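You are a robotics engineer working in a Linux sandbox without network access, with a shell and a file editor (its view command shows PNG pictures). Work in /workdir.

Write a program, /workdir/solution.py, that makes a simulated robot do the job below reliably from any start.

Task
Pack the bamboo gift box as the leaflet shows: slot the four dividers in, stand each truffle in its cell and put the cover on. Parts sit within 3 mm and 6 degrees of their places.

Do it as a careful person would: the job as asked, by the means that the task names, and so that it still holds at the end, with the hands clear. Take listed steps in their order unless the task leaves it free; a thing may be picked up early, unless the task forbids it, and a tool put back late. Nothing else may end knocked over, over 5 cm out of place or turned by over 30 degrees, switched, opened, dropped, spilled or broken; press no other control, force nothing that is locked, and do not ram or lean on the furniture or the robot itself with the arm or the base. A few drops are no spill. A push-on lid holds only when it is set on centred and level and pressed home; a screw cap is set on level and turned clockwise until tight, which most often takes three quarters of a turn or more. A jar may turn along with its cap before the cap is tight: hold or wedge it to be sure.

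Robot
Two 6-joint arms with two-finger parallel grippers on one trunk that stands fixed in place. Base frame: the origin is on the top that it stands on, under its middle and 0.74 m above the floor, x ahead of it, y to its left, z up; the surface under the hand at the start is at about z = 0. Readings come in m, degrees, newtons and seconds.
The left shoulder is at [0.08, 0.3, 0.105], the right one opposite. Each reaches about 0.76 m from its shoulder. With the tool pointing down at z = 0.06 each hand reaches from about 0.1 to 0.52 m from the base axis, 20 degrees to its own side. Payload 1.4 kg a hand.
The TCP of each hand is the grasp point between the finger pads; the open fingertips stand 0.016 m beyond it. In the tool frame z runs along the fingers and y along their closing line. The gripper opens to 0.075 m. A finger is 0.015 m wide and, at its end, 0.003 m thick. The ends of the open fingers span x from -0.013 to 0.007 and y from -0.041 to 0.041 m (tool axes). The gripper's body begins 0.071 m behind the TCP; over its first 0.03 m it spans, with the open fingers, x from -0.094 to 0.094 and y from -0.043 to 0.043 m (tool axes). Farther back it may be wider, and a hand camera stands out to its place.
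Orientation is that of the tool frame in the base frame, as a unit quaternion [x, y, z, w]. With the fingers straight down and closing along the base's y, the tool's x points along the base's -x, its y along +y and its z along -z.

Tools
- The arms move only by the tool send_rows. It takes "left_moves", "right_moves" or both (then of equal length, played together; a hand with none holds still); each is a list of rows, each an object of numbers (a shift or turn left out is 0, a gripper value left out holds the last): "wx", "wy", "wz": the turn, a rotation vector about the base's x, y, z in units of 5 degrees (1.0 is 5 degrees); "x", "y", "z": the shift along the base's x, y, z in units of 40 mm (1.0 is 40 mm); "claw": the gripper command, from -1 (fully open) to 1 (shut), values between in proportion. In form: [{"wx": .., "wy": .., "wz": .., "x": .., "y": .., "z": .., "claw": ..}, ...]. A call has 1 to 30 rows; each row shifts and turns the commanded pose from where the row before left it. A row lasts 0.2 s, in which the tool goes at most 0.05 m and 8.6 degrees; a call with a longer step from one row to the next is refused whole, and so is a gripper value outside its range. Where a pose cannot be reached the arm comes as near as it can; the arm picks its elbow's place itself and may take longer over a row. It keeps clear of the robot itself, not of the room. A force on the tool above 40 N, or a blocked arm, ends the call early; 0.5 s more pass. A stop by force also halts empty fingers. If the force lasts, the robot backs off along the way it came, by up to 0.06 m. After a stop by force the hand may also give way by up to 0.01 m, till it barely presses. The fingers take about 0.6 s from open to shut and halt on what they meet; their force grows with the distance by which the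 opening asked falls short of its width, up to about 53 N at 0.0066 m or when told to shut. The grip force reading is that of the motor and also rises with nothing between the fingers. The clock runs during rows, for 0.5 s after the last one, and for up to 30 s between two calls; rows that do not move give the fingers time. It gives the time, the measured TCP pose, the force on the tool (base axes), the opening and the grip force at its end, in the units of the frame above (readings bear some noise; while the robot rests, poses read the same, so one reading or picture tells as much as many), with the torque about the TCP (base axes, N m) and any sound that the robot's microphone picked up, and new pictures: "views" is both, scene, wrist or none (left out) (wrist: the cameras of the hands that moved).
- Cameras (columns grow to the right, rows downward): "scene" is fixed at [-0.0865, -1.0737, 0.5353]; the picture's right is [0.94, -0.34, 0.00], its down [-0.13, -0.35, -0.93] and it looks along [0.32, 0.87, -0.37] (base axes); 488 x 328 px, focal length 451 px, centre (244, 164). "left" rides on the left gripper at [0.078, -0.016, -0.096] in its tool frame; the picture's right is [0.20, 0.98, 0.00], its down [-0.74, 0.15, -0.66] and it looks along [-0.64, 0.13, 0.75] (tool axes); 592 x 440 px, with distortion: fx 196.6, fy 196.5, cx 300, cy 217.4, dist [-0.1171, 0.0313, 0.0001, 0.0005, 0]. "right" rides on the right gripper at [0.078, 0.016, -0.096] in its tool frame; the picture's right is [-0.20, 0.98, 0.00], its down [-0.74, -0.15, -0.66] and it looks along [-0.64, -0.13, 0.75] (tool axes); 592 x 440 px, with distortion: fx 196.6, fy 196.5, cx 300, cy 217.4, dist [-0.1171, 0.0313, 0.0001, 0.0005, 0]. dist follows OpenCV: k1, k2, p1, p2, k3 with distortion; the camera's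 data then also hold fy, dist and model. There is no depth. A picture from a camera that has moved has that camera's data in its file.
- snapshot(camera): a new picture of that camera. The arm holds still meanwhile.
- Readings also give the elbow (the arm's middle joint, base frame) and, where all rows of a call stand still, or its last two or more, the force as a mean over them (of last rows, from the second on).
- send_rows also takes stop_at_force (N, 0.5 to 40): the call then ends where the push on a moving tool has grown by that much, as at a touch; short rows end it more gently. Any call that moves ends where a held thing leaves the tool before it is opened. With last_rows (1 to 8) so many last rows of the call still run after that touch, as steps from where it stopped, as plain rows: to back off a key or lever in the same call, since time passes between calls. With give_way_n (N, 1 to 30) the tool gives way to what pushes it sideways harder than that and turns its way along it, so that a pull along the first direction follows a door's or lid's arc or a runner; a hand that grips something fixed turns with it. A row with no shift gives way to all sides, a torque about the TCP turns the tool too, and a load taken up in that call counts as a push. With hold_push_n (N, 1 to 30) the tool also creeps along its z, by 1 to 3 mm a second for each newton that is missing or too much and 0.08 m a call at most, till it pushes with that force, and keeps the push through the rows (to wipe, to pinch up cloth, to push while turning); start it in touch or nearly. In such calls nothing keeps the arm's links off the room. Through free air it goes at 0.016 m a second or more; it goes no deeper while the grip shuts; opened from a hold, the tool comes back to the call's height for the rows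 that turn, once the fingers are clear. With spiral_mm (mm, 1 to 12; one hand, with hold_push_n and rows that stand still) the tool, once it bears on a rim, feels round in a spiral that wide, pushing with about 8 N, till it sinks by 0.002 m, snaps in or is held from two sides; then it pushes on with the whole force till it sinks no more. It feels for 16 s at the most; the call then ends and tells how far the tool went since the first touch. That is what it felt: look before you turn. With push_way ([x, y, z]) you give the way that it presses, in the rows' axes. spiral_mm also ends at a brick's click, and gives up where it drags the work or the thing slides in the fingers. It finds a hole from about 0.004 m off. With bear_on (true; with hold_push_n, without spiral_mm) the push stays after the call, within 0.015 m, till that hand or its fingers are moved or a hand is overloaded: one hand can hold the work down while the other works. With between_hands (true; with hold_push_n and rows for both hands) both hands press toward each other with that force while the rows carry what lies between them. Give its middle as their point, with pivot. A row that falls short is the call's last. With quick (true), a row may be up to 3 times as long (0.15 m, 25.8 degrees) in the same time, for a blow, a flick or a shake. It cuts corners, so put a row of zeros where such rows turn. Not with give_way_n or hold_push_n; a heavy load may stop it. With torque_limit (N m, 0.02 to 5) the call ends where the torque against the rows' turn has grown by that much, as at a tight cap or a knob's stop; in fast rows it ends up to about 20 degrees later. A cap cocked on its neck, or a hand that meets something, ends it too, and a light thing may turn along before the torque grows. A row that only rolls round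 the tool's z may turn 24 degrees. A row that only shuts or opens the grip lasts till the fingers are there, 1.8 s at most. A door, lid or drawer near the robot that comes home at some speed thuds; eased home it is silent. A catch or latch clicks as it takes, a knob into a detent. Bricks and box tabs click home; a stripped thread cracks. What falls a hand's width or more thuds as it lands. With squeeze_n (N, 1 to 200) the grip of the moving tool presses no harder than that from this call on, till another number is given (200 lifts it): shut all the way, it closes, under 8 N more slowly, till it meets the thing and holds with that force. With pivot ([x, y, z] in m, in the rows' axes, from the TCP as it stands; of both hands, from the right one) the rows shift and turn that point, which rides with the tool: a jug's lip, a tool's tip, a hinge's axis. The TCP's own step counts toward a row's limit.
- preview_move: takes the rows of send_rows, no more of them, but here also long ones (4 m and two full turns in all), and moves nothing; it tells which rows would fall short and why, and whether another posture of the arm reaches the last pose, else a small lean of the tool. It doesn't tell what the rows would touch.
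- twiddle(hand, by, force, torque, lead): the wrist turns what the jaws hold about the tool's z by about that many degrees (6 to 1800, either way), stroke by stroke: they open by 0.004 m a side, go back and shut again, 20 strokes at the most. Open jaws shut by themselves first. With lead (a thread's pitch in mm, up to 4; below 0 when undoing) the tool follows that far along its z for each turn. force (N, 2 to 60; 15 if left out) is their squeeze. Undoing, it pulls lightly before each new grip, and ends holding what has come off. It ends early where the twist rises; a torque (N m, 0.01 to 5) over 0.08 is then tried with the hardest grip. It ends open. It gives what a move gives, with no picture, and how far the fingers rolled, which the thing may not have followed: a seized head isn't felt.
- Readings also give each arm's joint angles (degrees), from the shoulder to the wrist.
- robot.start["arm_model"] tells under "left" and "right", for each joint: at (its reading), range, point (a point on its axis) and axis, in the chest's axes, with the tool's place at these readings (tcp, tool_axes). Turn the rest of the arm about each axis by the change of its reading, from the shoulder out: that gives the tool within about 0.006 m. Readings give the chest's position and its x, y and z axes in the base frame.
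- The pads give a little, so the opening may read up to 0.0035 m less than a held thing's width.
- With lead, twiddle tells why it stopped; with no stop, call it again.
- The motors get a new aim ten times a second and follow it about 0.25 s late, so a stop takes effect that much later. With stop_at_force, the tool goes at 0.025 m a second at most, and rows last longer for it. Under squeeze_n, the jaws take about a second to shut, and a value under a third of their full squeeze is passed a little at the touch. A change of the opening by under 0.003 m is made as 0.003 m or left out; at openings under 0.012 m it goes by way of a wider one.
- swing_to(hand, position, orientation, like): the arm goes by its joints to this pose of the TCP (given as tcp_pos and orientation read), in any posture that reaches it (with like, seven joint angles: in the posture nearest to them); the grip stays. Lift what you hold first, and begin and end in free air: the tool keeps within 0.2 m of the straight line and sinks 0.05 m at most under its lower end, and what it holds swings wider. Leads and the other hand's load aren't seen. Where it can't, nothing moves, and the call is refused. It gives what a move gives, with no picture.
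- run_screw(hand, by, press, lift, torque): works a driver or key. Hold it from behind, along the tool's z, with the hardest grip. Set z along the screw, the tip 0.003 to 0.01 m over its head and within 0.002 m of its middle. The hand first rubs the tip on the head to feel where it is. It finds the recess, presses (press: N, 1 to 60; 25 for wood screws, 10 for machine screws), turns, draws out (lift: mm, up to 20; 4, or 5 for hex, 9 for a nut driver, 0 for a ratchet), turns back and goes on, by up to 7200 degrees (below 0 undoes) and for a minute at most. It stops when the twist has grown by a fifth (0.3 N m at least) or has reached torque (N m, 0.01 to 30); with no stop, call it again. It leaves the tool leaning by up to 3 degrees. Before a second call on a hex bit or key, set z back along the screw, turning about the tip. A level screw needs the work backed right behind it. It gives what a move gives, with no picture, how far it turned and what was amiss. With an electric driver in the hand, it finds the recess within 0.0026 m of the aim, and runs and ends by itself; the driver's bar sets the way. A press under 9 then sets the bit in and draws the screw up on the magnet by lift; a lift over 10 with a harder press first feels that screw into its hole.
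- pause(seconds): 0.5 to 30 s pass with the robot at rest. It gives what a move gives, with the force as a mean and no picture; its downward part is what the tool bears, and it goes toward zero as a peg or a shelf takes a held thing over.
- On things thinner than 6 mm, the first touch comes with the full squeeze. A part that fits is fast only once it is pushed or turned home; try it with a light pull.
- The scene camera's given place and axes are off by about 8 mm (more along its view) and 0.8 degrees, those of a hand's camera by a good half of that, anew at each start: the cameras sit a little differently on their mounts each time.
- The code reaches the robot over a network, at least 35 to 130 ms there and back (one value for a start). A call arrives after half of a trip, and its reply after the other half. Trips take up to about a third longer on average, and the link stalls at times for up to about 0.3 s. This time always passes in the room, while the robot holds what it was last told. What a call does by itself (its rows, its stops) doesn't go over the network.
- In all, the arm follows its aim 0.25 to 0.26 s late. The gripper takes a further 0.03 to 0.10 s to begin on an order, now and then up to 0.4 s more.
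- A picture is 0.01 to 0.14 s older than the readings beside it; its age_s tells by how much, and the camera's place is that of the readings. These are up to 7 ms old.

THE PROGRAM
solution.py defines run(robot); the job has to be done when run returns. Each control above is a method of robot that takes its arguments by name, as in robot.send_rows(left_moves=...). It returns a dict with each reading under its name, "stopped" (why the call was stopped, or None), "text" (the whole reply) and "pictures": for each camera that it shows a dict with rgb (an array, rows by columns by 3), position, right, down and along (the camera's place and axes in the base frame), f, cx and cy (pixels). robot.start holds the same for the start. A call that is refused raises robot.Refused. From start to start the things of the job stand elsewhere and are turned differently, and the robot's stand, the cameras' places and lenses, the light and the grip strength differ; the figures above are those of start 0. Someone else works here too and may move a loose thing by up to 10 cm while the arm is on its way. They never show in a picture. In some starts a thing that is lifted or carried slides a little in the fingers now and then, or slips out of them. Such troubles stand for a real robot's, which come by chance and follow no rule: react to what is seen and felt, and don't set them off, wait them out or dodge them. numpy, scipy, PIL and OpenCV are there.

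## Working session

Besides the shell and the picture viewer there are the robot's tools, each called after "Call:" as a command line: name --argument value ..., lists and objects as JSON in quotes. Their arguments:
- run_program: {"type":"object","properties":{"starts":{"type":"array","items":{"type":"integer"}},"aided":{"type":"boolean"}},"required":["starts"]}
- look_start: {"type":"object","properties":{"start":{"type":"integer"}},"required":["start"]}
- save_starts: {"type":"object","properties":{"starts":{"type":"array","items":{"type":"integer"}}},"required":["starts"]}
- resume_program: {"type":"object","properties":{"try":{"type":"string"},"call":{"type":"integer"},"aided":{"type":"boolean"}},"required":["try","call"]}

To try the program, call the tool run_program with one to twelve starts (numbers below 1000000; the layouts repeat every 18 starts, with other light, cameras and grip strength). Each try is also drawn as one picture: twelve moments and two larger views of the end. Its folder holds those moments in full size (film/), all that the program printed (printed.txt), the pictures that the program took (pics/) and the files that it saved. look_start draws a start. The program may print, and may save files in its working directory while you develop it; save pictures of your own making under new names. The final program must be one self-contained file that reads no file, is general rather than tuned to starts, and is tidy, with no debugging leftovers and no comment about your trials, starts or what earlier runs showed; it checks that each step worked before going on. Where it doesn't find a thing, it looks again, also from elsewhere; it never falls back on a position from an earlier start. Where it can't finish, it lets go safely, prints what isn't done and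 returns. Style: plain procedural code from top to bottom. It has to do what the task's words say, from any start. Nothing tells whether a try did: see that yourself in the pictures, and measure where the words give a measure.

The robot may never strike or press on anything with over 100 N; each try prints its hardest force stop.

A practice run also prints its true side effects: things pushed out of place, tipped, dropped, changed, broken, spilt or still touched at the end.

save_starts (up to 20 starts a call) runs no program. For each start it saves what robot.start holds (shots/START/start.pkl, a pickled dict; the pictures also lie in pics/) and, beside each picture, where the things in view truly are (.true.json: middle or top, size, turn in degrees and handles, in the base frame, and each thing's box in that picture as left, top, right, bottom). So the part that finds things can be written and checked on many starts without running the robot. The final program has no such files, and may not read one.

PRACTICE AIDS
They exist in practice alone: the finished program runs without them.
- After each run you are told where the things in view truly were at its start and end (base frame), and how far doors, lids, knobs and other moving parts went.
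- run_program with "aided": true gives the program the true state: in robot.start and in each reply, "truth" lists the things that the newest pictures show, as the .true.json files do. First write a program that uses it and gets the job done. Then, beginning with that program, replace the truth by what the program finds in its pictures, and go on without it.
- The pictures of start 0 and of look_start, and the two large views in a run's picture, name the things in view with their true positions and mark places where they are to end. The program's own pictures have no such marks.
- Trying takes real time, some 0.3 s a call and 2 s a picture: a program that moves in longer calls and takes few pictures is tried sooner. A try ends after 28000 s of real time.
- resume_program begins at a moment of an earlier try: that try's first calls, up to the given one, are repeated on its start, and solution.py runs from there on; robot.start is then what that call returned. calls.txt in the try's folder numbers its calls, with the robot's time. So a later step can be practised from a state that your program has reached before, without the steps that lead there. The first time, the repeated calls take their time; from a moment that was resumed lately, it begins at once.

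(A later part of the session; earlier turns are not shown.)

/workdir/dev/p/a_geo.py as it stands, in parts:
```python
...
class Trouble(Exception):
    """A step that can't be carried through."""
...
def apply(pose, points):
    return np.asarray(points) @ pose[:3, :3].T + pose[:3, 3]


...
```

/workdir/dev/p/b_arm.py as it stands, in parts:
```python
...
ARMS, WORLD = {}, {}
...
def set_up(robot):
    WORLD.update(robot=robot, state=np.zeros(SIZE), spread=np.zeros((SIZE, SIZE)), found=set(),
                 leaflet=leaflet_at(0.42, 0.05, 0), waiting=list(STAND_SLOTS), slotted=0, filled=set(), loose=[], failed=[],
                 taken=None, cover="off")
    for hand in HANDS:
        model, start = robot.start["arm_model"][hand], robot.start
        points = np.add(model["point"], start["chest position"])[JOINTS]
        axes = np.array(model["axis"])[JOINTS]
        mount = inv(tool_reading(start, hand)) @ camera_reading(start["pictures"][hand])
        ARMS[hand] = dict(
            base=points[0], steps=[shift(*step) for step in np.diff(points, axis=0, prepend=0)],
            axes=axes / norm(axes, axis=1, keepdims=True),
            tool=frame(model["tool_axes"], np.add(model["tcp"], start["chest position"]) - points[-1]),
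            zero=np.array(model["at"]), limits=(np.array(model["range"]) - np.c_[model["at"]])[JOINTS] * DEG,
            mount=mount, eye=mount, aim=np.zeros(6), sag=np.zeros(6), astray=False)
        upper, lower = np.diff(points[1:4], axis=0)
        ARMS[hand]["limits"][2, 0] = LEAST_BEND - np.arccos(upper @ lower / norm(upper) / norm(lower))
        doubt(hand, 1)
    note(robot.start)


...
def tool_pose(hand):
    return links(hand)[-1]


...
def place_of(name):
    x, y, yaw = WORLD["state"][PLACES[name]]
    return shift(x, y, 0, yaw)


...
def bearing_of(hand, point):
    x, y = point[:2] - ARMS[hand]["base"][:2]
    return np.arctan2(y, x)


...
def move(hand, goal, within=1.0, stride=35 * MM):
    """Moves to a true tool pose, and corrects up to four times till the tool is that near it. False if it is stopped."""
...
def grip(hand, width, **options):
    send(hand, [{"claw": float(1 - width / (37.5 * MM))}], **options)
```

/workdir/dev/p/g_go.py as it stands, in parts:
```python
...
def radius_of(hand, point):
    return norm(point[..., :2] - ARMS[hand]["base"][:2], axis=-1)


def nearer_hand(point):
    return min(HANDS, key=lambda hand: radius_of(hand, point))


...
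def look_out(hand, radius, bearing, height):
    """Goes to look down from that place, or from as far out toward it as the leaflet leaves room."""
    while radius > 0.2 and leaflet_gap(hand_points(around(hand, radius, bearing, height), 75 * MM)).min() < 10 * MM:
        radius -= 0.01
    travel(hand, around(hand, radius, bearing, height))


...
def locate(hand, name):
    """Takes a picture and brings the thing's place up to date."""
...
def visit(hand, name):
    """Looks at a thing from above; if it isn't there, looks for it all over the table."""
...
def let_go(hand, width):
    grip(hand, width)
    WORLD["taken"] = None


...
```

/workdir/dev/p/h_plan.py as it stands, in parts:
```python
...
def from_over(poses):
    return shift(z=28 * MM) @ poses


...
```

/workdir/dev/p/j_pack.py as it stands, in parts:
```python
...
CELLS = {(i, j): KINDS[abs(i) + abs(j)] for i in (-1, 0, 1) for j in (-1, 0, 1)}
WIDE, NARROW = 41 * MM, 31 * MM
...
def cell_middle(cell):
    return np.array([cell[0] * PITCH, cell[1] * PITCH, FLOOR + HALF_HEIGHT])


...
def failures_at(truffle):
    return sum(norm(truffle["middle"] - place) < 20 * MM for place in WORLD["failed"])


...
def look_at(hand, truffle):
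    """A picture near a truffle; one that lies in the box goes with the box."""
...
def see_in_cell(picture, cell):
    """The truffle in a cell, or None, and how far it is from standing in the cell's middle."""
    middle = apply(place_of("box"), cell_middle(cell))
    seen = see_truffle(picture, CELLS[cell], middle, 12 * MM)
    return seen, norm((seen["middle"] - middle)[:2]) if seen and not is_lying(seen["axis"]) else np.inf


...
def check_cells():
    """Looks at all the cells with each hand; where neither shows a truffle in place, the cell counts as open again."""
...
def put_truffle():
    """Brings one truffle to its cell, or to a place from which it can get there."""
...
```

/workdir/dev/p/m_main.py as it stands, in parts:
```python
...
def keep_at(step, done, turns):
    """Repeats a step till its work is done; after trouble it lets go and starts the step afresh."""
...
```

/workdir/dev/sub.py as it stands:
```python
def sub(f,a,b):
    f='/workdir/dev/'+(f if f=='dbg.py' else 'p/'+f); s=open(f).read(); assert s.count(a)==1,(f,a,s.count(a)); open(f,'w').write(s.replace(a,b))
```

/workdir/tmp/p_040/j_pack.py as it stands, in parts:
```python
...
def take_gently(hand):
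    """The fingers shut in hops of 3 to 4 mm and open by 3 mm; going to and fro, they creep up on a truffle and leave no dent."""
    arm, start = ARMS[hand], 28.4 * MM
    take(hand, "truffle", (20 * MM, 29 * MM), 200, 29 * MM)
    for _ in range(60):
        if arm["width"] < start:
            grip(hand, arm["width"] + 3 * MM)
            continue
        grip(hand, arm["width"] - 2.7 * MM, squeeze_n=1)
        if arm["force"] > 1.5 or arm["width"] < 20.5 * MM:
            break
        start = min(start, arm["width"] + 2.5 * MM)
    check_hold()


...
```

```bash
cd /workdir/dev/p; cat g_go.py h_plan.py i_strip.py
```

```text
# ---------------------------------------------------------------- getting about

HIGH, INNER = 0.09, 0.28
LOOKOUTS = {"left": [(0.4, 15), (0.4, -20), (0.4, -58), (0.2, -85), (0.2, -42), (0.2, 5)],
            "right": [(0.4, -25), (0.4, 5), (0.4, 35), (0.4, 65), (0.19, 75), (0.19, 35), (0.19, -5), (0.19, -50)]}


def hand_points(poses, width):
    """Points on the outside of the fingers, the gripper's body and the wrist, for a tool pose or a list of them."""
    points = [(x, y, z) for x in (-94, 0, 94) for y in (-65, 0, 65) for z in (-100, -180)]
    points += [(x, y, -65) for x in (-94, -70, -47, 0, 47, 70, 94) for y in range(-60, 61, 20)]
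    for z in (16, 13, 10, 7, 4, 0, -5, -12, -20, -32, -48):
        back, thick = (np.interp(-z, (-16, 4, 24, 48), sizes) for sizes in ((-7, -27, -47, -94), (3, 10, 17, 29)))
        points += [(x, side * (width / MM / 2 + y), z) for x in np.linspace(back, 6, 4 + (z < -10) * 2)
                   for y in (0, thick) for side in (-1, 1)]
    return np.array(points) * MM @ poses[..., :3, :3].swapaxes(-1, -2) + poses[..., None, :3, 3]


def gap_to(blocks, place, points):
    points, blocks = apply(inv(place), points)[..., None, :], np.array(blocks)
    return np.maximum(blocks[:, :3] - points, points - blocks[:, 3:6]).max(-1).min(-1)


def leaflet_gap(points):
    return gap_to([block((-12, 200), (-225, 225), (-100, 320), OTHER)], WORLD["leaflet"], points)


def around(hand, radius, bearing, height):
    """The tool pointing down at that distance and bearing from the arm's base."""
    x, y = ARMS[hand]["base"][:2] + radius * np.array([np.cos(bearing), np.sin(bearing)])
    return pointing((x, y, height), bearing)


def radius_of(hand, point):
    return norm(point[..., :2] - ARMS[hand]["base"][:2], axis=-1)


def nearer_hand(point):
    return min(HANDS, key=lambda hand: radius_of(hand, point))


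def raised(pose, height):
    return shift(z=max(0, height - pose[2, 3])) @ pose


def drawn_in(hand, pose):
    outward = (pose[:3, 3] - ARMS[hand]["base"])[:2]
    return shift(*outward * min(0, INNER / norm(outward) - 1)) @ pose


def rise(hand, height=HIGH):
    tool = tool_pose(hand)
    if tool[2, 3] < height - 0.01:
        move(hand, eased(hand, raised(tool, height)), stride=20 * MM)


def swing(hand, goal, height):
    """Goes over everything to a place above the goal; by way of the inside where the leaflet is near the way."""
    rise(hand, height)
    stops = [eased(hand, raised(goal, height))]
    poses = way_to(hand, ARMS[hand]["angles"], solve(hand, stops[0])[0][0], 15 * MM)
    gaps = leaflet_gap(hand_points(poses, ARMS[hand]["width"])).min(1)
    if gaps.min() < min(35 * MM, gaps[0], gaps[-1]) - 8 * MM:
        stops[:0] = [eased(hand, drawn_in(hand, pose)) for pose in (tool_pose(hand), stops[0])]
    for stop in stops:
        if not move(hand, stop):
            raise Trouble("the %s arm was stopped on its way" % hand)


def park(hand):
    if not ARMS[hand].get("parked"):
        swing(hand, around(hand, 0.25, np.sign(ARMS[hand]["base"][1]) * 50 * DEG, 0.12), HIGH)
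        ARMS[hand]["parked"] = True


def travel(hand, goal, height=HIGH):
    """Goes to a place above the goal, with the other arm out of the way."""
    park(HANDS[hand == "left"])
    ARMS[hand]["parked"] = False
    swing(hand, goal, height)


def look_out(hand, radius, bearing, height):
    """Goes to look down from that place, or from as far out toward it as the leaflet leaves room."""
    while radius > 0.2 and leaflet_gap(hand_points(around(hand, radius, bearing, height), 75 * MM)).min() < 10 * MM:
        radius -= 0.01
    travel(hand, around(hand, radius, bearing, height))


def survey(hand):
    """Pictures of all the table within the arm's reach, each time from somewhat other places."""
    arm, pictures = ARMS[hand], []
    arm["surveys"] = arm.get("surveys", -1) + 1
    aside = np.sign(arm["base"][1]) * (0, 16, 8)[arm["surveys"] % 3]
    for radius, bearing in LOOKOUTS[hand]:
        look_out(hand, radius, (bearing + aside) * DEG, 0.13)
        pictures.append(look(hand))
    return pictures


def locate(hand, name):
    """Takes a picture and brings the thing's place up to date."""
    loosen(name, 0.7 * MM, 0.3 * DEG)
    picture = look(hand)
    if not (sight(picture, name) or discover([picture], name)):
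        raise Trouble("the %s is not to be seen" % name)
    return picture


def visit(hand, name):
    """Looks at a thing from above; if it isn't there, looks for it all over the table."""
    for _ in range(3):
        place = place_of(name)[:3, 3]
        look_out(hand, np.clip(radius_of(hand, place), 0.2, 0.42), bearing_of(hand, place), 0.125)
        try:
            picture = locate(hand, name)
        except Trouble:
            discover(survey(hand), name)
            continue
        if norm(place_of(name)[:3, 3] - place) < 0.03:
            return picture
    raise Trouble("the %s is not to be found" % name)


def close_in(hand, name, relative, within, stride=15 * MM):
    """Moves to a pose given in a thing's frame, looking and correcting till the tool is there."""
    for _ in range(5):
        before = place_of(name)
        if not move(hand, before @ relative, within, stride):
            raise Trouble("the %s hand met something" % hand)
        picture = locate(hand, name)
        if norm((place_of(name) - before)[:3, 3]) > 15 * MM or abs(yaw_of(inv(before) @ place_of(name))) > 12 * DEG:
            raise Trouble("the %s has moved" % name)
        if off_by(hand, place_of(name) @ relative) < within or presses(hand):
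            break
    if off_by(hand, place_of(name) @ relative) > within + 3 * MM:
        raise Trouble("the %s hand doesn't get to its place at the %s" % (hand, name))
    return picture


# ---------------------------------------------------------------- holding

def take(hand, what, sizes, squeeze, width=0):
    """Shuts the fingers, no farther than that width, on a thing whose size lies between the two given."""
    WORLD["taken"] = dict(hand=hand, what=what, sizes=sizes, pose=tool_pose(hand))
    grip(hand, width, squeeze_n=squeeze)


def holding():
    """Whether the fingers bear on the thing that they took; a low reading of their force is taken again."""
    taken = WORLD["taken"]
    for _ in range(3 if taken else 0):
        arm = ARMS[taken["hand"]]
        if taken["sizes"][0] < arm["width"] < taken["sizes"][1] and arm["force"] > 0.6:
            return True
        send(taken["hand"], [{"x": 0.0}])
    return False


def check_hold():
    if not holding():
        raise Trouble("the %s isn't between the fingers" % WORLD["taken"]["what"])


def let_go(hand, width):
    grip(hand, width)
    WORLD["taken"] = None


def insist(step, hand, height=HIGH):
    """Tries a step at the box up to five times, as long as the hand holds its thing."""
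    for tries_left in (4, 3, 2, 1, 0):
        try:
            return step()
        except Trouble as trouble:
            if not (tries_left and holding()):
                raise
            print("Trying again, as", trouble)
            rise(hand, height)
            visit(hand, "box")


def give_back():
    """Sets a thing that is still in the fingers down where it was taken, and lifts the hands clear."""
    taken = WORLD["taken"]
    if holding():
        if off_by(taken["hand"], taken["pose"]) > 10 * MM:
            travel(taken["hand"], taken["pose"], max(HIGH, taken["pose"][2, 3] + 0.06))
            move(taken["hand"], eased(taken["hand"], shift(z=25 * MM) @ taken["pose"]), MM)
            move(taken["hand"], shift(z=8 * MM) @ taken["pose"], MM, 6 * MM)
        move(taken["hand"], shift(z=MM) @ taken["pose"], stride=4 * MM)
    if taken:
        let_go(taken["hand"], max(15 * MM, ARMS[taken["hand"]]["width"] + 8 * MM))
    for hand in HANDS:
        rise(hand)
# ---------------------------------------------------------------- choosing how to take a thing and set it down

def room_at(points, but=None):
    """How far points are from all that stands on the table, but for one thing."""
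    gaps = [norm(points[..., :2], axis=-1) - np.where(points[..., 2] < 0.06, 0.062, 0.045),
            leaflet_gap(points), gap_to(solids("box"), place_of("box"), points), gap_to(SLATE, place_of("slate"), points)]
    if but != "stand":
        gaps.append(gap_to([block((-78, 78), (-72, 72), (0, 32 if WORLD["waiting"] else 22), OTHER)], place_of("stand"), points))
    if but != "cover":
        gaps.append(gap_to([block((-88, 88), (-88, 88), (0, 44), OTHER), block((-14, 14), (-14, 14), (0, 64), OTHER)],
                           place_of("cover"), points))
    gaps += [norm(points - one["middle"], axis=-1) - 18 * MM for one in WORLD["loose"] if one is not but]
    return np.min(gaps, 0)


def awkwardness(hand, poses, way, width, but=None, floor=0.0):
    """A cost for each tool pose, which is come at from the pose that way(poses) gives; infinite where it can't be done."""
    poses = np.array(poses)
    angles, margin = solve(hand, poses)
    margin = np.minimum(margin, solve(hand, way(poses))[1])
    cost, fit = np.full(len(poses), np.inf), margin > 2 * DEG
    if fit.any():
        points = hand_points(np.array([poses[fit], way(poses[fit])]), width)
        room = np.minimum(room_at(points, but), points[..., 2] - floor).min((0, 2))
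        cost[fit] = (np.arccos(np.clip(-poses[fit, 2, 2], -1, 1)) / (20 * DEG) + np.abs(angles[fit, 5]) / (180 * DEG)
                     + 2 * ramp(margin[fit], 12 * DEG, 0) + ramp(radius_of(hand, poses[fit, :3, 3]), 0.4, 0.5)
                     + 2 * ramp(room, 8 * MM, 0) + 10 * ramp(room, 0, -2 * MM))
        cost[fit] = np.where(room > -2 * MM, cost[fit], np.inf)
    return cost


def from_over(poses):
    return shift(z=28 * MM) @ poses


def from_behind(poses):
    return poses @ shift(z=-35 * MM)


def can_get_to(hand, goal):
    """Asks the robot whether the arm gets there, and a little lower, without meeting the robot itself."""
    park(HANDS[hand == "left"])
    arm = ARMS[hand]
    poses = way_to(hand, arm["angles"], solve(hand, shift(z=-5 * MM) @ goal)[0][0] + arm["sag"], 35 * MM)[::-4][::-1]
    rows = rows_along(np.concatenate([[links(hand, arm["aim"], true=False)[-1]], poses]))
    return "last pose" not in WORLD["robot"].preview_move(**{hand + "_moves": rows})["text"]


def easiest(costs, what):
    """Where in an array of costs the least one lies."""
    costs = np.array(costs)
    if not np.isfinite(costs.min()):
        raise Trouble("there is no way to " + what)
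    return np.unravel_index(costs.argmin(), costs.shape)
# ---------------------------------------------------------------- the dividers
# A divider's frame lies in the middle of its top edge, with x along it.

STRIP_LEANS = np.array([0, 10, 20, 30]) * DEG
JIGGLE = np.array([(0, 0, 21), (0.8, -0.5, 20.3), (-0.8, 0.5, 19.7), (1.3, 0.6, 19.1), (-1.3, -0.6, 18.5), (0, 0, 17.9),
                   (0.8, 0.5, 17.2), (-0.8, -0.5, 16.5), (1.5, -0.8, 15.8), (-1.5, 0.8, 15.1), (2, 0, 14.4), (-1.8, 0, 13.6),
                   (0.5, -1.2, 12.6), (0, 1, 11.4)]) * MM
JIGGLE_HOME = np.array([(0.8, -0.4, 8), (-0.8, 0.4, 6), (0, 0, 3), (0, 0, -0.5)]) * MM


def strip_hold(lean):
    return pointing((-3 * MM, 0, -12 * MM), 0, lean) @ shift(z=-16 * MM)


def either_end(seat):
    return np.array([seat, seat @ shift(yaw=np.pi)])


def strip_costs(hand, name, seat, hold):
    return awkwardness(hand, place_of(name) @ either_end(seat) @ hold, from_over, 12 * MM, name)


def notch_evidence(picture, y):
    """How much the top edge of a divider in the stand differs from itself where its notches would be."""
    points = [[(side * (PITCH / 2 + step) + x, y, STAND_TOP) for x in (-MM, 0, MM)] for step in (-9 * MM, 0, 9 * MM) for side in (-1, 1)]
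    pixels, good = in_view(picture, apply(expect(picture, "stand")[0], points))
    inner, notch, outer = np.log(sample(picture["image"], pixels).mean(1) + 0.03).reshape(3, 2, 3)
    good = good.reshape(3, 2, 3).all((0, 2))
    return np.minimum(norm(notch - inner, axis=1), norm(notch - outer, axis=1)) @ good / max(good.sum(), 1)


def held_strip(picture, hold):
    """The tool's pose in the frame of the divider that it holds over the box, where its near end shows against the wood."""
    camera, cell = hold @ ARMS[picture["hand"]]["eye"], 0.25 * MM
    colours, _, places = from_above(picture, camera, 0, (-STRIP_HALF, 0), 30 * MM, cell)
    corners = np.array([(x, y, z) for x in (-STRIP_HALF, 0) for y in (-1.5 * MM, 1.5 * MM) for z in (0, -STRIP_HEIGHT)])
    corners += (camera[:3, 3] - corners) * corners[:, 2:] / (corners[:, 2:] - camera[2, 3])
    hull = cv2.convexHull(((corners - places[0, 0])[:, :2] / cell).round().astype(np.int32))
    shape = blur(cv2.fillConvexPoly(np.zeros(colours.shape[:2], np.uint8), hull, 1), 2)
    warm, red = hues(colours[84:157])
    fits = cv2.matchTemplate(ramp(red, 0.2, 0.07) * ramp(warm, 0.03, 0.12), shape[96:145, 96:168], cv2.TM_CCOEFF_NORMED)
    if fits.max() < 0.55:
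        raise Trouble("the divider isn't to be seen in the hand")
    aside, along_it = (np.unravel_index(fits.argmax(), fits.shape) - np.array([12, 96])) * cell
    return shift(0.5 * MM - along_it, -0.5 * aside, 0, 0.35 * aside / STRIP_HALF) @ hold


def strip_rise(picture, seat):
    """How far a divider's pale top edge stands above its seat, toward either end."""
    heights, pose = np.arange(-12, 26, 0.5) * MM, expect(picture, "box")[0] @ seat
    points = [[[((x + step) * MM, 0, z) for step in range(-8, 9, 2)] for z in heights] for x in (-44, 44)]
    wood = ramp(hues(sample(picture["image"], project(picture, apply(pose, points))))[1], 0, 0.2).mean(2)
    steps, eye = gaussian_filter1d(wood, 3, order=1, mode="nearest"), inv(pose)[:3, 3]
    if steps.max(1).min() < 0.015:
        raise Trouble("a divider is neither in the stand nor in its slots")
    return heights[steps.argmax(1)] - 1.5 * MM * eye[2] / abs(eye[1])


def view_strip(hand, seat):
    """Looks at a divider in the box from the side."""
    views = np.array([seat @ pointing((0, 0, 60 * MM), yaw * DEG) for yaw in (70, 90, 110, -70, -90, -110)])
    views = np.array([eased(hand, view) for view in place_of("box") @ views])
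    travel(hand, views[easiest(awkwardness(hand, views, np.copy, 15 * MM), "look at the divider")], 0.08)
    return locate(hand, "box")


def lift_strip(hand, name, rest, seat):
    """Takes a divider from the stand or the box, and gives the tool's pose in its frame."""
    lean, end = easiest([strip_costs(hand, name, rest, hold) + strip_costs(hand, "box", seat, hold).min()
                         for hold in map(strip_hold, STRIP_LEANS)], "carry a divider to its slots")
    hold = strip_hold(STRIP_LEANS[lean])
    grasp = either_end(rest)[end] @ hold
    travel(hand, place_of(name) @ grasp)
    grip(hand, 19 * MM)
    close_in(hand, name, shift(z=22 * MM) @ grasp, 1.5 * MM)
    close_in(hand, name, grasp, MM, 6 * MM)
    take(hand, "divider", (1.2 * MM, 4.5 * MM), 200)
    check_hold()
    move(hand, shift(z=15 * MM) @ tool_pose(hand), stride=6 * MM)
    loosen(name, 2 * MM, DEG)
    rise(hand)
    check_hold()
    return hold


def level_strip(hand, goal):
    """A divider that caught on a wall has turned in the fingers; pressed on the walls beside its slots, it comes level."""
    move(hand, shift(z=34 * MM) @ goal, stride=6 * MM)
    aside = shift(*12 * MM * goal[:3, 1])
    for height in (34, 24, 20, 17, 15, 13, 11):
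        if height > 16 or not presses(hand):
            move(hand, shift(z=height * MM) @ aside @ goal, stride=4 * MM)


def slot_in(hand, seat, hold):
    """Lowers the divider that the hand holds into its slots in the box, jiggling it as its ends enter them."""
    seat = either_end(seat)[easiest(strip_costs(hand, "box", seat, hold), "reach the divider's slots")]
    travel(hand, place_of("box") @ seat @ hold)
    locate(hand, "box")
    hold = held_strip(close_in(hand, "box", seat @ shift(z=36 * MM) @ hold, 1.5 * MM), hold)
    close_in(hand, "box", seat @ shift(z=23 * MM) @ hold, 0.8 * MM, 6 * MM)
    for offset in JIGGLE:
        move(hand, place_of("box") @ seat @ shift(*offset) @ hold, stride=3 * MM)
    check_hold()
    close_in(hand, "box", seat @ shift(z=10 * MM) @ hold, 1.5 * MM, 4 * MM)
    for offset in JIGGLE_HOME:
        if not presses(hand):
            move(hand, place_of("box") @ seat @ shift(*offset) @ hold, stride=3 * MM)
    if (tool_pose(hand) - seat @ hold)[2, 3] > 6.5 * MM:
        level_strip(hand, place_of("box") @ seat @ hold)
        raise Trouble("the divider doesn't go down into its slots")
    let_go(hand, 15 * MM)
    move(hand, shift(z=25 * MM) @ tool_pose(hand), stride=6 * MM)
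    loosen("box", 2 * MM, DEG)


def put_divider():
    """The first two dividers go in with their notches up, the other two across them."""
    k, hand = WORLD["slotted"], nearer_hand(place_of("stand")[:3, 3])
    seat = shift(yaw=k // 2 * np.pi / 2) @ shift(0, (k % 2 - 0.5) * PITCH, RIM)
    if len(WORLD["waiting"]) + k == len(STAND_SLOTS):
        picture = visit(hand, "stand")
        y = max(WORLD["waiting"], key=lambda y: notch_evidence(picture, y))
        hold = lift_strip(hand, "stand", shift(0, y, STAND_TOP), seat)
        WORLD["waiting"].remove(y)
        try:
            insist(lambda: slot_in(hand, seat, hold), hand)
        except Trouble:
            WORLD["waiting"] += [y] * holding()
            raise
    for allowed in (2.5 * MM, 3.5 * MM, 5 * MM):
        rise_now = strip_rise(view_strip(hand, seat), seat).mean()
        if rise_now < allowed:
            WORLD["slotted"] += 1
            return
        hold = lift_strip(hand, "box", shift(z=rise_now) @ seat, seat)
        insist(lambda: slot_in(hand, seat, hold), hand)
```

```bash
cd /workdir/dev/p; cat j_pack.py k_cover.py m_main.py; cat ../dbg.py ../e8.py
```

```text
# ---------------------------------------------------------------- the truffles

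CELLS = {(i, j): KINDS[abs(i) + abs(j)] for i in (-1, 0, 1) for j in (-1, 0, 1)}
WIDE, NARROW = 41 * MM, 31 * MM
CELL_YAWS = np.array([quarter * 90 + extra for quarter in range(4) for extra in (-15, 0, 15)]) * DEG
YAWS = np.arange(0, 360, 15) * DEG
# Where a truffle's middle lies in the tool's frame when it is taken round its waist, and when it is taken by its top.
BY_THE_WAIST, BY_THE_TOP = np.array([[-1.5, 0, 13.5], [-1.5, 0, 21.5]]) * MM
# Heights are known to about this much at the box, and to twice as much elsewhere.
SLACK = 2 * MM


def cell_middle(cell):
    return np.array([cell[0] * PITCH, cell[1] * PITCH, FLOOR + HALF_HEIGHT])


def cell_of(truffle):
    return tuple(int(k) for k in np.round(apply(inv(place_of("box")), truffle["middle"])[:2] / PITCH))


def failures_at(truffle):
    return sum(norm(truffle["middle"] - place) < 20 * MM for place in WORLD["failed"])


def list_truffles(pictures):
    """Notes the truffles that are still to be packed, and the places where the table is bare."""
    found = [one for one in spot_truffles(pictures) if cell_of(one) not in WORLD["filled"]]
    found.sort(key=lambda one: 0.25 * failures_at(one) - one["score"])
    wanted = [kind for cell, kind in CELLS.items() if cell not in WORLD["filled"]]
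    WORLD["loose"] = [one for kind in KINDS for one in [one for one in found if one["kind"] == kind][:wanted.count(kind)]]
    total = count = 0
    for picture in pictures:
        camera = camera_of(picture)
        colours, good, places = from_above(picture, camera, 0, (0.3, 0), 0.3, 10 * MM)
        weight = good / norm(places - camera[:3, 3], axis=-1) ** 4
        total, count = total + weight * (colours.mean(-1) > 0.65) * (np.abs(hues(colours)[0]) < 0.15), count + weight
    WORLD["bare"] = places[cv2.erode(total / (count + 1), np.ones((7, 7)), borderValue=0) > 0.5]


def look_at(hand, truffle):
    """A picture near a truffle; one that lies in the box goes with the box."""
    if not in_box(truffle["middle"]):
        return look_about(hand)
    local = apply(inv(place_of("box")), truffle["middle"])
    picture = locate(hand, "box")
    truffle["middle"] = apply(place_of("box"), local)
    return picture


def inspect(truffle):
    """Looks steeply down on a truffle, which shows best how it rests, and renews its place and those of its neighbours."""
    for _ in range(3):
        hand, place = nearer_hand(truffle["middle"]), truffle["middle"]
        look_out(hand, np.clip(radius_of(hand, place) + 0.02, 0.16, 0.44), bearing_of(hand, place), 0.1)
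        picture, truffle["score"] = look_at(hand, truffle), 0
        for one in WORLD["loose"]:
            seen = norm(one["middle"] - place) < 0.08 and see_truffle(picture, one["kind"], one["middle"], 20 * MM)
            if seen and seen["score"] > 1.2:
                one.update(seen)
        if truffle["score"]:
            return
        others = [one["middle"] for one in WORLD["loose"] if one is not truffle]
        strays = [one for one in spot_truffles([picture]) if one["kind"] == truffle["kind"] and one["score"] > 1.2
                  and cell_of(one) not in WORLD["filled"] and all(norm(one["middle"] - other) > 25 * MM for other in others)]
        if not strays:
            break
        truffle.update(strays[0])
    raise Trouble("a %s truffle isn't where it was" % truffle["kind"])


def holds(leans, yaws, middle=BY_THE_WAIST):
    """Tool poses in a truffle's frame, for each lean and yaw."""
    return np.array([[pointing((0, 0, 0), yaw, lean) @ shift(*-middle) for yaw in yaws] for lean in leans])


def cell_costs(hand, cell, options):
    poses = place_of("box") @ shift(*cell_middle(cell)) @ options.reshape(-1, 4, 4)
    return awkwardness(hand, poses, from_over, NARROW).reshape(options.shape[:2])


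def plan_pick(truffle, cell):
    """The hand, its pose, its way there and its opening; if it can be, such that the truffle goes straight to its cell."""
    leans = np.array([-32, -24, -12, 0, 8, 16, 24, 30, 36]) * DEG
    if is_lying(truffle["axis"]):
        leans = np.outer([1, -1], tilt_of(truffle["axis"]) - np.array([36, 28, 20, 0]) * DEG).ravel()
    way, width = (from_over, NARROW) if in_box(truffle["middle"]) else (from_behind, WIDE)
    grasps = along(truffle["axis"], truffle["middle"]) @ np.array([holds(leans, YAWS), holds(leans, YAWS, BY_THE_TOP)])
    costs = np.array([awkwardness(hand, grasps.reshape(-1, 4, 4), way, width, truffle) for hand in HANDS])
    onward = np.array([cell_costs(hand, cell, holds(leans, CELL_YAWS)).min(1) for hand in HANDS])
    onward = np.minimum(onward, 8) + 10 * ramp(np.abs(leans), 36 * DEG, 120 * DEG)
    costs = costs.reshape(-1, *grasps.shape[:3]) + onward[:, None, :, None]
    costs[:, 1] += 4
    for _ in range(120):
        at = easiest(costs, "take the %s truffle" % truffle["kind"])
        hand, grasp = HANDS[at[0]], grasps[at[1:]]
        if can_get_to(hand, grasp) and can_get_to(hand, way(grasp)):
            return hand, grasp, way, width
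        costs[at] = np.inf
    raise Trouble("the robot is in its own way at the %s truffle" % truffle["kind"])


def see_again(hand, truffle, reach, share=1):
    """Corrects a truffle's place by a share of what a new picture shows; in the box, only if that is well off."""
    seen = see_truffle(look_at(hand, truffle), truffle["kind"], truffle["middle"], reach, truffle["axis"])
    if seen and seen["score"] > 1.1 and norm(seen["middle"] - truffle["middle"]) > 3 * MM * in_box(truffle["middle"]):
        truffle["middle"] = truffle["middle"] + share * (seen["middle"] - truffle["middle"])
    return seen is not None


def take_gently(hand):
    """The fingers shut in hops of 3 to 4 mm and open by 3 mm; going to and fro, they creep up on a truffle and leave no dent."""
    arm, start = ARMS[hand], 28.4 * MM
    take(hand, "truffle", (20 * MM, 29 * MM), 200, 29 * MM)
    for count in range(80):
        if arm["width"] < start:
            grip(hand, arm["width"] + (3 if count % 12 < 10 else 3.4) * MM)
            continue
        grip(hand, arm["width"] - 2.7 * MM, squeeze_n=1)
        if arm["force"] > 1.5 or arm["width"] < 20.5 * MM:
            break
        start = min(start, arm["width"] + 2.5 * MM)
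    check_hold()


def pick_truffle(truffle, cell):
    """Takes the truffle; gives the hand, its lean against the truffle and the truffle's middle in the tool's frame."""
    hand, grasp, way, width = plan_pick(truffle, cell)
    hold = shift(*-truffle["middle"]) @ grasp
    travel(hand, way(way(grasp)))
    grip(hand, width)
    move(hand, eased(hand, shift(z=12 * MM) @ way(grasp)), 3 * MM, 20 * MM)
    sightings = see_again(hand, truffle, 20 * MM)
    for step, reach in ((way(hold), 10 * MM), (hold, 5 * MM)):
        for share in (1, 1 / 2, 1 / 3):
            if not move(hand, shift(*truffle["middle"]) @ step, MM, 8 * MM) or presses(hand):
                raise Trouble("the %s hand met something" % hand)
            sightings += see_again(hand, truffle, reach, share)
            if off_by(hand, shift(*truffle["middle"]) @ step) < 2 * MM:
                break
        if not sightings:
            raise Trouble("a %s truffle has moved" % truffle["kind"])
        if off_by(hand, shift(*truffle["middle"]) @ step) > 5 * MM:
            raise Trouble("the %s hand doesn't get to a truffle" % hand)
    held = inv(tool_pose(hand)) @ along(truffle["axis"], truffle["middle"] + (not in_box(truffle["middle"])) * SLACK * UP)
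    take_gently(hand)
    move(hand, way(tool_pose(hand)), stride=10 * MM)
    check_hold()
    WORLD["loose"] = [one for one in WORLD["loose"] if one is not truffle]
    return hand, np.arctan2(-held[0, 2], -held[2, 2]), held[:3, 3] * [1, 0, 1]


def see_in_cell(picture, cell):
    """The truffle in a cell, or None, and how far it is from standing in the cell's middle."""
    middle = apply(place_of("box"), cell_middle(cell))
    seen = see_truffle(picture, CELLS[cell], middle, 12 * MM)
    return seen, norm((seen["middle"] - middle)[:2]) if seen and not is_lying(seen["axis"]) else np.inf


def set_in_cell(hand, options, cell):
    """Lowers the truffle till it bears on the floor, again if that is off the cell's middle, and lets it go."""
    goal = shift(*cell_middle(cell) - SLACK * UP) @ options[easiest(cell_costs(hand, cell, options), "reach the cell")]
    travel(hand, place_of("box") @ goal)
    locate(hand, "box")
    close_in(hand, "box", shift(z=32 * MM) @ goal, 1.5 * MM)
    lead = np.zeros(3)
    for allowed in np.array([1.2, 1.4, 1.6, 1.9, 2.2]) * MM:
        check_hold()
        close_in(hand, "box", shift(*lead + 6 * MM * UP) @ goal, 1.2 * MM, 6 * MM)
        for deeper in (0, MM, 2 * MM):
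            move(hand, place_of("box") @ shift(*lead - deeper * UP) @ goal, stride=2 * MM)
            if (tool_pose(hand) - goal)[2, 3] < 1.3 * MM or presses(hand):
                break
        locate(hand, "box")
        miss = (goal - inv(place_of("box")) @ tool_pose(hand))[:3, 3] * [1, 1, 0]
        if norm(miss) < allowed:
            break
        lead += miss / 2
    let_go(hand, NARROW)


def check_cell(hand, cell):
    """Draws the hand out of a cell; a truffle that doesn't stand in its middle is noted as loose again."""
    move(hand, from_over(tool_pose(hand)), stride=8 * MM)
    seen, off = see_in_cell(locate(hand, "box"), cell)
    if not seen:
        raise Trouble("a %s truffle isn't to be seen in its cell" % CELLS[cell])
    if off < min(1.9 + 0.2 * failures_at(seen), 2.4) * MM:
        WORLD["filled"].add(cell)
    else:
        WORLD["failed"].append(seen["middle"])
        WORLD["loose"].append(seen)


def set_aside(hand, kind, lean, middle):
    """Sets the truffle on the bare table where both hands can get at it, as nearly upright as the hand can lean."""
    spots = WORLD["bare"] + HALF_HEIGHT * UP
    far = np.maximum(*[radius_of(one, spots) for one in HANDS])
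    spots = spots[np.argsort(10 * ramp(far, 0.4, 0.6) + 5 * ramp(room_at(spots), 80 * MM, 25 * MM) + 3 * ramp(spots[:, 0], 0.2, 0.1))]
    reachable = np.clip(lean, -33 * DEG, 38 * DEG)
    for spot in spots[:200:10]:
        poses = shift(*spot + 5 * MM * ramp(abs(lean - reachable), 0, 20 * DEG) * UP) @ holds([reachable], YAWS, middle)[0]
        costs = awkwardness(hand, poses, from_over, WIDE)
        pose = poses[costs.argmin()]
        if np.isfinite(costs.min()) and can_get_to(hand, pose):
            travel(hand, pose)
            move(hand, from_over(pose), 2 * MM, 20 * MM)
            look_about(hand)
            check_hold()
            move(hand, pose, stride=5 * MM)
            let_go(hand, WIDE)
            move(hand, eased(hand, from_behind(tool_pose(hand))), stride=10 * MM)
            WORLD["loose"].append(dict(kind=kind, middle=spot, axis=UP))
            return
    raise Trouble("there is no room to set a truffle down")


def check_cells():
    """Looks at all the cells with each hand; where neither shows a truffle in place, the cell counts as open again."""
    offs = []
    for hand in HANDS:
        picture = visit(hand, "box")
        offs.append([see_in_cell(picture, cell)[1] for cell in CELLS])
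    WORLD["filled"] = {cell for cell, off in zip(CELLS, np.min(offs, 0)) if off < 2.6 * MM}


def put_truffle():
    """Brings one truffle to its cell, or to a place from which it can get there."""
    if not WORLD["loose"]:
        pictures = survey("left") + survey("right") + [visit("right", "box")]
        study(pictures, "slate")
        list_truffles(pictures)
    if not WORLD["loose"]:
        raise Trouble("no more truffles are to be found")
    truffle = min(WORLD["loose"], key=lambda one: (not in_box(one["middle"]), failures_at(one), "score" in one, one["middle"][1]))
    try:
        inspect(truffle)
        cell = min((cell for cell, kind in CELLS.items() if kind == truffle["kind"] and cell not in WORLD["filled"]),
                   key=lambda cell: (cell != cell_of(truffle), radius_of("right", apply(place_of("box"), cell_middle(cell)))))
        hand, lean, middle = pick_truffle(truffle, cell)
        options = holds([lean], CELL_YAWS, middle)
        if cell_costs(hand, cell, options).min() < 9:
            insist(lambda: set_in_cell(hand, options, cell), hand)
            check_cell(hand, cell)
        else:
            set_aside(hand, truffle["kind"], lean, middle)
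    except Trouble:
        if failures_at(truffle) or not any(one is truffle and one.get("score") for one in WORLD["loose"]):
            WORLD["loose"] = []
        WORLD["failed"].append(truffle["middle"])
        raise
    if len(WORLD["filled"]) == len(CELLS):
        check_cells()
# ---------------------------------------------------------------- the cover
# The cover's frame lies in the middle of its lower edge.

KNOB_GRIP, CARRY = 46 * MM, 0.125
COVER_CORNERS = np.array([(x, y, 0) for x in (-84, 84) for y in (-84, 84)]) * MM


def seats_for(hold):
    return np.array([shift(z=FLOOR, yaw=quarter * np.pi / 2) @ hold for quarter in range(4)])


def seat_costs(hand, hold):
    return awkwardness(hand, place_of("box") @ seats_for(hold), lambda poses: shift(z=45 * MM) @ poses, 30 * MM, "cover")


def see_cover(picture, guess):
    """The cover's pose in the camera's frame near a guess, or None."""
    pivot = adjoint(shift(z=KNOB_GRIP + 5 * MM))
    for scale in (1, 3):
        spread = pivot @ np.diag(scale * np.r_[[3 * MM] * 3, 3 * DEG, 3 * DEG, 5 * DEG]) ** 2 @ pivot.T
        seen, support, _ = track(picture, guess, COVER, spread)
        if support > 0.45:
            return seen
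    return None


def held_cover(picture, hold):
    """The tool's pose in the frame of the cover that it holds."""
    check_hold()
    eye = ARMS[picture["hand"]]["eye"]
    seen = see_cover(picture, inv(hold @ eye))
    if seen is None:
        raise Trouble("the cover isn't to be seen in the hand")
    return inv(eye @ seen)


def cover_on_box(hand):
    """The cover's pose in the frame of the box, or None if it isn't there."""
    picture = visit(hand, "box")
    box = expect(picture, "box")[0]
    seen = see_cover(picture, box @ shift(z=FLOOR))
    return None if seen is None or (inv(box) @ seen)[2, 3] < 0 else inv(box) @ seen


def lift_cover(hand, name, rest):
    """Takes the cover by its knob from where it rests in that thing's frame, and gives the tool's pose in its frame."""
    options = np.array([pointing((0, 0, KNOB_GRIP), yaw, lean * DEG) @ shift(z=-16 * MM)
                        for lean in (0, 10, 18, 24, 30, 36) for yaw in YAWS])
    costs = awkwardness(hand, place_of(name) @ rest @ options, from_behind, WIDE, "cover", rest[2, 3] + COVER_TOP)
    costs = [cost + seat_costs(hand, hold).min() if np.isfinite(cost) else cost for cost, hold in zip(costs, options)]
    hold = options[easiest(costs, "carry the cover to the box")]
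    travel(hand, place_of(name) @ rest @ from_behind(hold), 0.11)
    grip(hand, WIDE)
    close_in(hand, name, rest @ from_behind(hold), 2 * MM)
    close_in(hand, name, rest @ hold, 1.2 * MM, 6 * MM)
    take(hand, "cover", (8 * MM, 26 * MM), 25)
    check_hold()
    level = raised(tool_pose(hand), CARRY)
    rise(hand, CARRY)
    if name == "cover":
        move(hand, eased(hand, drawn_in(hand, level)), stride=25 * MM)
    return held_cover(look(hand), hold)


def lower_cover(hand, hold):
    """Lowers the cover that the hand holds over the walls of the box, watching that no corner stays behind."""
    quarter, = easiest(seat_costs(hand, hold), "reach the box with the cover")
    travel(hand, place_of("box") @ seats_for(hold)[quarter], CARRY)
    hold = held_cover(locate(hand, "box"), hold)
    for height, within in ((45, 2), (30, 1), (22, 0.7), (14, 1), (7, 2), (-0.5, 3)):
        picture = close_in(hand, "box", shift(z=height * MM) @ seats_for(hold)[quarter], within * MM, 6 * MM)
        hold = held_cover(picture, hold)
        if height < 20 and apply(tool_pose(hand) @ inv(hold), COVER_CORNERS)[:, 2].max() > FLOOR + (height + 5) * MM:
            raise Trouble("the cover doesn't go down over the box")


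def put_cover():
    """Puts the cover on, or sees that it is home; one that rides on the walls is lifted and put on afresh."""
    hand = nearer_hand(place_of("cover")[:3, 3])
    rest = cover_on_box(hand) if WORLD["cover"] == "on" else None
    if rest is None:
        visit(hand, "cover")
        hold = lift_cover(hand, "cover", np.eye(4))
    elif apply(rest, COVER_CORNERS)[:, 2].max() > FLOOR + 7 * MM:
        hold = lift_cover(hand, "box", rest)
    else:
        WORLD["cover"] = "home"
        return
    WORLD["cover"] = "on"
    insist(lambda: lower_cover(hand, hold), hand, CARRY)
    let_go(hand, WIDE)
    move(hand, eased(hand, from_behind(tool_pose(hand))), stride=10 * MM)
    rise(hand, CARRY)
# ---------------------------------------------------------------- the job

def look_around():
    """Finds all the things, and learns from them how each arm truly sits."""
    pictures, needed = [], ("box", "stand", "cover")
    for hand in HANDS:
        own = survey(hand)
        find_fingertips(own)
        study(own, "slate")
        for name in needed:
            if (name == "box" or name not in WORLD["found"]) and not study(own, name):
                study(survey(hand), name)
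        pictures += own
        WORLD["leaflet"] = leaflet_at(*search("leaflet", pictures)[0][1:])
    for name in needed:
        if name not in WORLD["found"]:
            raise Trouble("the %s is not to be found" % name)
    list_truffles(pictures)


def keep_at(step, done, turns):
    """Repeats a step till its work is done; after trouble it lets go and starts the step afresh."""
    for _ in range(turns):
        try:
            step()
        except (Trouble, WORLD["robot"].Refused) as trouble:
            print("Starting a step afresh, as", trouble)
            give_back()
        if done():
            return
    raise Trouble("a step has failed too often")


def run(robot):
    set_up(robot)
    try:
        look_around()
        keep_at(put_divider, lambda: WORLD["slotted"] == len(STAND_SLOTS), 10)
        keep_at(put_truffle, lambda: len(WORLD["filled"]) == len(CELLS), 40)
        keep_at(put_cover, lambda: WORLD["cover"] == "home", 6)
    except (Trouble, robot.Refused) as trouble:
        print("Giving up, as", trouble)
    try:
        give_back()
        for hand in HANDS:
            park(hand)
    except (Trouble, robot.Refused) as trouble:
        print("The hands aren't drawn back, as", trouble)
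    if WORLD["cover"] == "home":
        print("The box is packed.")
    else:
        print("Not done: %d of the dividers, %d of the truffles and the cover."
              % (len(STAND_SLOTS) - WORLD["slotted"], len(CELLS) - len(WORLD["filled"])))
import pickle, time
np.set_printoptions(precision=1, suppress=True, linewidth=200)
LOG=[]
def show(x):
    x=np.asarray(x); x=untwist(x) if x.ndim==2 else x
    return np.r_[x[:3]*1e3,x[3:]/DEG].round(1)
def keep(tag,hand,picture,**k):
    LOG.append(dict(tag=tag,hand=hand,pic={**{a:b for a,b in picture.items() if a not in('image','mask','rgb')},'png':cv2.imencode('.png',picture['rgb'][:335],[cv2.IMWRITE_PNG_COMPRESSION,1])[1].tobytes()},cam=links(hand)[7],tool=tool_pose(hand),width=ARMS[hand]['width'],truth=WORLD['truth'],angles=ARMS[hand]['angles'].copy(),time=WORLD['reply']['time_s'],call=len(CALLS)-1,world={a:__import__('copy').deepcopy(WORLD.get(a)) for a in('waiting','slotted','filled','loose','taken','leaflet','spread')},**k))
CALLS=[]
class Tap:
    def __init__(s,r): s.r=r; s.start=r.start; s.Refused=r.Refused; WORLD['truth']=r.start.get('truth'); CALLS.append(('start',{},r.start))
    def __getattr__(s,n):
        def f(**k):
            try: a=getattr(s.r,n)(**k)
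            except s.r.Refused as e: CALLS.append((n,k,str(e))); raise
            if a.get('truth'): WORLD['truth']=a['truth']
            b=dict(a)
            if 'pictures' in b: b['pictures']={c:{x:y for x,y in p.items() if x!='rgb'} for c,p in b['pictures'].items()}
            CALLS.append((n,k,b)); return a
        return f
def save():
    for k in range(0,len(LOG),50): pickle.dump(LOG[k:k+50],open('log%02d.pkl'%(k//50),'wb'))
    pickle.dump(CALLS,open('calls.pkl','wb'))
def truths(name=None):
    for r in (WORLD['truth'],WORLD['robot'].start['truth']):
        a=[t for t in r if name is None or name in t['name']]
        if a: return a
def spy():
    G=globals(); tr,lk,mv=track,look,move
    def track2(picture,guess,blocks,spread):
        r=tr(picture,guess,blocks,spread); OUT.write(f"   track n{len(blocks)} pic{picture.get('id')} sup {r[1]:.2f} innov {show(inv(guess)@r[0])}\n"); return r
    def look2(hand):
        p=lk(hand); p['id']=len(LOG); import sys; keep(sys._getframe(1).f_code.co_name+'<'+sys._getframe(2).f_code.co_name+'<'+sys._getframe(3).f_code.co_name,hand,p,state=WORLD['state'].copy(),eye=ARMS[hand]['eye']); return p
    def move2(hand,goal,*a,**k):
        n=len(CALLS); ok=mv(hand,goal,*a,**k); r=WORLD['reply']; import sys
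        OUT.write(f"t{r['time_s']} c{len(CALLS)-1} {sys._getframe(1).f_code.co_name} {hand} x{len(CALLS)-n} to {goal[:3,3]*1e3} miss {show(inv(tool_pose(hand))@goal)} F{r[hand+'_wrist_force']} w{r[hand+'_grip_width']*1e3:.1f}/{r[hand+'_gripper_force']} {r['stopped'] or ''} {'OOR' if 'out of reach' in r['text'] else ''}\n"); OUT.flush(); return ok
    st=see_truffle
    def see2(picture,kind,near,*a,**k):
        r=st(picture,kind,near,*a,**k); import sys; who=sys._getframe(1).f_code.co_name
        if who!='spot_truffles':
            OUT.write(f"   {who} {kind} pic{picture.get('id')} "+(f"{r['middle']*1e3} d{(r['middle']-near)*1e3} tilt {tilt_of(r['axis'])/DEG:.0f} s{r['score']:.2f}" if r else 'None')+'\n')
            LOG[picture['id']].setdefault('seen',[]).append((who,kind,near,r))
        return r
    gr=grip
    def grip2(hand,width,**k):
        gr(hand,width,**k); OUT.write(f"t{WORLD['reply']['time_s']} c{len(CALLS)-1} grip {hand} {width*1e3:.0f} -> {ARMS[hand]['width']*1e3:.1f} force {WORLD['reply'][hand+'_gripper_force']}\n")
    sc,lg=see_in_cell,let_go
    def lg2(hand,width):
        import sys; f=sys._getframe(1)
        if f.f_code.co_name=='set_in_cell':
            v=f.f_locals; OUT.write(f"   release {hand} {v['cell']} tool-goal {(inv(place_of('box'))@tool_pose(hand)-v['goal'])[:3,3]*1e3} allowed {v['allowed']*1e3:.1f} xaxis {v['goal'][:3,0].round(2)} true {true_off(v['cell'])}\n")
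        lg(hand,width)
    def sc2(picture,cell):
        r=sc(picture,cell); OUT.write(f"   in_cell {cell} pic{picture.get('id')} off {r[1]*1e3:.1f} {(apply(inv(place_of('box')),r[0]['middle'])-cell_middle(cell))*1e3 if r[0] else None} true {true_off(cell)}\n"); return r
    sr,hs,cb=strip_rise,held_strip,cover_on_box
    def sr2(picture,seat):
        r=sr(picture,seat); OUT.write(f"   strip_rise pic{picture.get('id')} {r*1e3}\n"); LOG[picture['id']]['seat']=seat; return r
    def hs2(picture,hold):
        r=hs(picture,hold); OUT.write(f"   held_strip pic{picture.get('id')} {show(r@inv(hold))}\n"); return r
    def cb2(hand):
        r=cb(hand); OUT.write(f"   cover_on_box {None if r is None else show(r)}\n"); return r
    G.update(let_go=lg2,see_in_cell=sc2,strip_rise=sr2,held_strip=hs2,cover_on_box=cb2)
    G.update(track=track2,look=look2,move=move2,see_truffle=see2,grip=grip2)
OUT=open('trace.txt','w')
def say(*a): print(*a); print('>>>',*a,file=OUT); OUT.flush()
def tpose(t):
    return shift(*t['centre'],t['yaw']*DEG)
def verdict(): print('done',WORLD['slotted'],len(WORLD['filled']),WORLD.get('cover'),'calls',len(CALLS),'pics',len(LOG),'cpu',round(time.process_time()))
_print=print
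def print(*a,**k):
    _print(*a,**k)
    if 'file' not in k: _print('>>>',*a,file=OUT); OUT.flush()
def say(*a): print(*a)

def true_off(cell):
    T=WORLD['truth']
    if not T: return None
    b=[t for t in T if 'gift' in t['name']]; u=[t for t in T if 'truffle' in t['name']]
    if not b or not u: return None
    yaw=b[0]['yaw']*DEG; yaw=yaw_of(place_of('box'))+wrap(yaw-yaw_of(place_of('box')),np.pi/2)
    B=shift(*b[0]['centre'][:2],0,yaw); d=[apply(inv(B),t['centre'])-cell_middle(cell) for t in u]; k=np.argmin(norm(d,axis=1))
    return f"{d[k]*1e3} tilt {u[k].get('tilt')}"
run0=run
def run(robot):
    spy()
    try: run0(Tap(robot))
    finally: save()
    verdict()
```

```bash
cd /workdir/dev; cp -r p ../tmp/p_041; cat > /tmp/ed.py <<'EOF'
from sub import sub
sub('j_pack.py', '''def inspect(truffle):
    """Looks steeply down on a truffle, which shows best how it rests, and renews its place and those of its neighbours."""
    for _ in range(3):
        hand, place = nearer_hand(truffle["middle"]), truffle["middle"]
        look_out(hand, np.clip(radius_of(hand, place) + 0.02, 0.16, 0.44), bearing_of(hand, place), 0.1)
        picture, truffle["score"] = look_at(hand, truffle), 0
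''', '''def look_down_on(place):
    """Brings the nearer hand to where its camera has a steep, clear view of a place, and gives that hand."""
    hand = nearer_hand(place)
    look_out(hand, np.clip(radius_of(hand, place) + 0.02, 0.16, 0.44), bearing_of(hand, place), 0.1)
    return hand


def inspect(truffle):
    """Looks down on a truffle, which shows best how it rests, and renews its place and those of its neighbours."""
    for _ in range(3):
        place = truffle["middle"]
        picture, truffle["score"] = look_at(look_down_on(place), truffle), 0
''')
sub('j_pack.py', '''            grip(hand, arm["width"] + (3 if count % 12 < 10 else 3.4) * MM)
            continue
        grip(hand, arm["width"] - 2.7 * MM, squeeze_n=1)
''', '''            grip(hand, arm["width"] + 3 * MM)
            continue
        grip(hand, min(arm["width"] - (2.7 if count < 20 else 3.2) * MM, 27.3 * MM), squeeze_n=1)
''')
sub('j_pack.py', '''    for step, reach in ((way(hold), 10 * MM), (hold, 5 * MM)):
''', '''    for step, reach in ((way(hold), 10 * MM), ((way(hold) + hold) / 2, 6 * MM), (hold, 5 * MM)):
''')
sub('j_pack.py', '''        lead += miss / 2
    let_go(hand, NARROW)


def check_cell(hand, cell):
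    """Draws the hand out of a cell; a truffle that doesn't stand in its middle is noted as loose again."""
    move(hand, from_over(tool_pose(hand)), stride=8 * MM)
    seen, off = see_in_cell(locate(hand, "box"), cell)
    if not seen:
        raise Trouble("a %s truffle isn't to be seen in its cell" % CELLS[cell])
    if off < min(1.9 + 0.2 * failures_at(seen), 2.4) * MM:
        WORLD["filled"].add(cell)
    else:
        WORLD["failed"].append(seen["middle"])
        WORLD["loose"].append(seen)
''', '''        lead += miss / 2
    let_go(hand, NARROW)
    WORLD["filled"].add(cell)
    WORLD["checked"].clear()
    move(hand, from_over(tool_pose(hand)), stride=8 * MM)


def check_cell(cell, allowed):
    """Looks down into a filled cell; a truffle that doesn't stand in its middle is noted as loose again."""
    seen, off = see_in_cell(locate(look_down_on(apply(place_of("box"), cell_middle(cell))), "box"), cell)
    if seen and off < min(allowed + 0.15 * MM * failures_at(seen), 2.9 * MM):
        return
    WORLD["filled"].remove(cell)
    if seen:
        WORLD["failed"].append(seen["middle"])
        WORLD["loose"].append(seen)
''')
sub('j_pack.py', '''def check_cells():
    """Looks at all the cells with each hand; where neither shows a truffle in place, the cell counts as open again."""
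    offs = []
    for hand in HANDS:
        picture = visit(hand, "box")
        offs.append([see_in_cell(picture, cell)[1] for cell in CELLS])
    WORLD["filled"] = {cell for cell, off in zip(CELLS, np.min(offs, 0)) if off < 2.6 * MM}


''', '')
sub('j_pack.py', '''            check_cell(hand, cell)
''', '''            check_cell(cell, 1.8 * MM)
''')
sub('j_pack.py', '''    if len(WORLD["filled"]) == len(CELLS):
        check_cells()
''', '''

def fill_cells():
    """Puts in one more truffle; when all are in, looks at each of them once more."""
    if len(WORLD["filled"]) < len(CELLS):
        return put_truffle()
    visit(nearer_hand(place_of("box")[:3, 3]), "box")
    for cell in sorted(set(CELLS) - WORLD["checked"], key=lambda cell: apply(place_of("box"), cell_middle(cell))[1]):
        check_cell(cell, 2.3 * MM)
        WORLD["checked"] |= {cell} & WORLD["filled"]
''')
sub('b_arm.py', '''slotted=0, filled=set(), loose=[], failed=[],
                 taken=None, cover="off")''', '''slotted=0, filled=set(), checked=set(),
                 loose=[], failed=[], taken=None, cover="off")''')
sub('m_main.py', '''keep_at(put_truffle, lambda: len(WORLD["filled"]) == len(CELLS), 40)''', '''keep_at(fill_cells, lambda: len(WORLD["checked"]) == len(CELLS), 50)''')
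EOF
PYTHONPATH=. python /tmp/ed.py && ./mk dbg e8 && python -c "import ast;ast.parse(open('/workdir/solution.py').read())"; wc -l ../solution.py; cat build.py
```

```text
1898 ../solution.py
import sys,glob
parts=[open('/workdir/dev/p/'+n+'.py').read().strip('\n') for n in sys.argv[1].split(',')]+[open('/workdir/dev/'+n+'.py').read().strip('\n') for n in sys.argv[2:]]
open('/workdir/solution.py','w').write('\n\n\n'.join(parts)+'\n')
```

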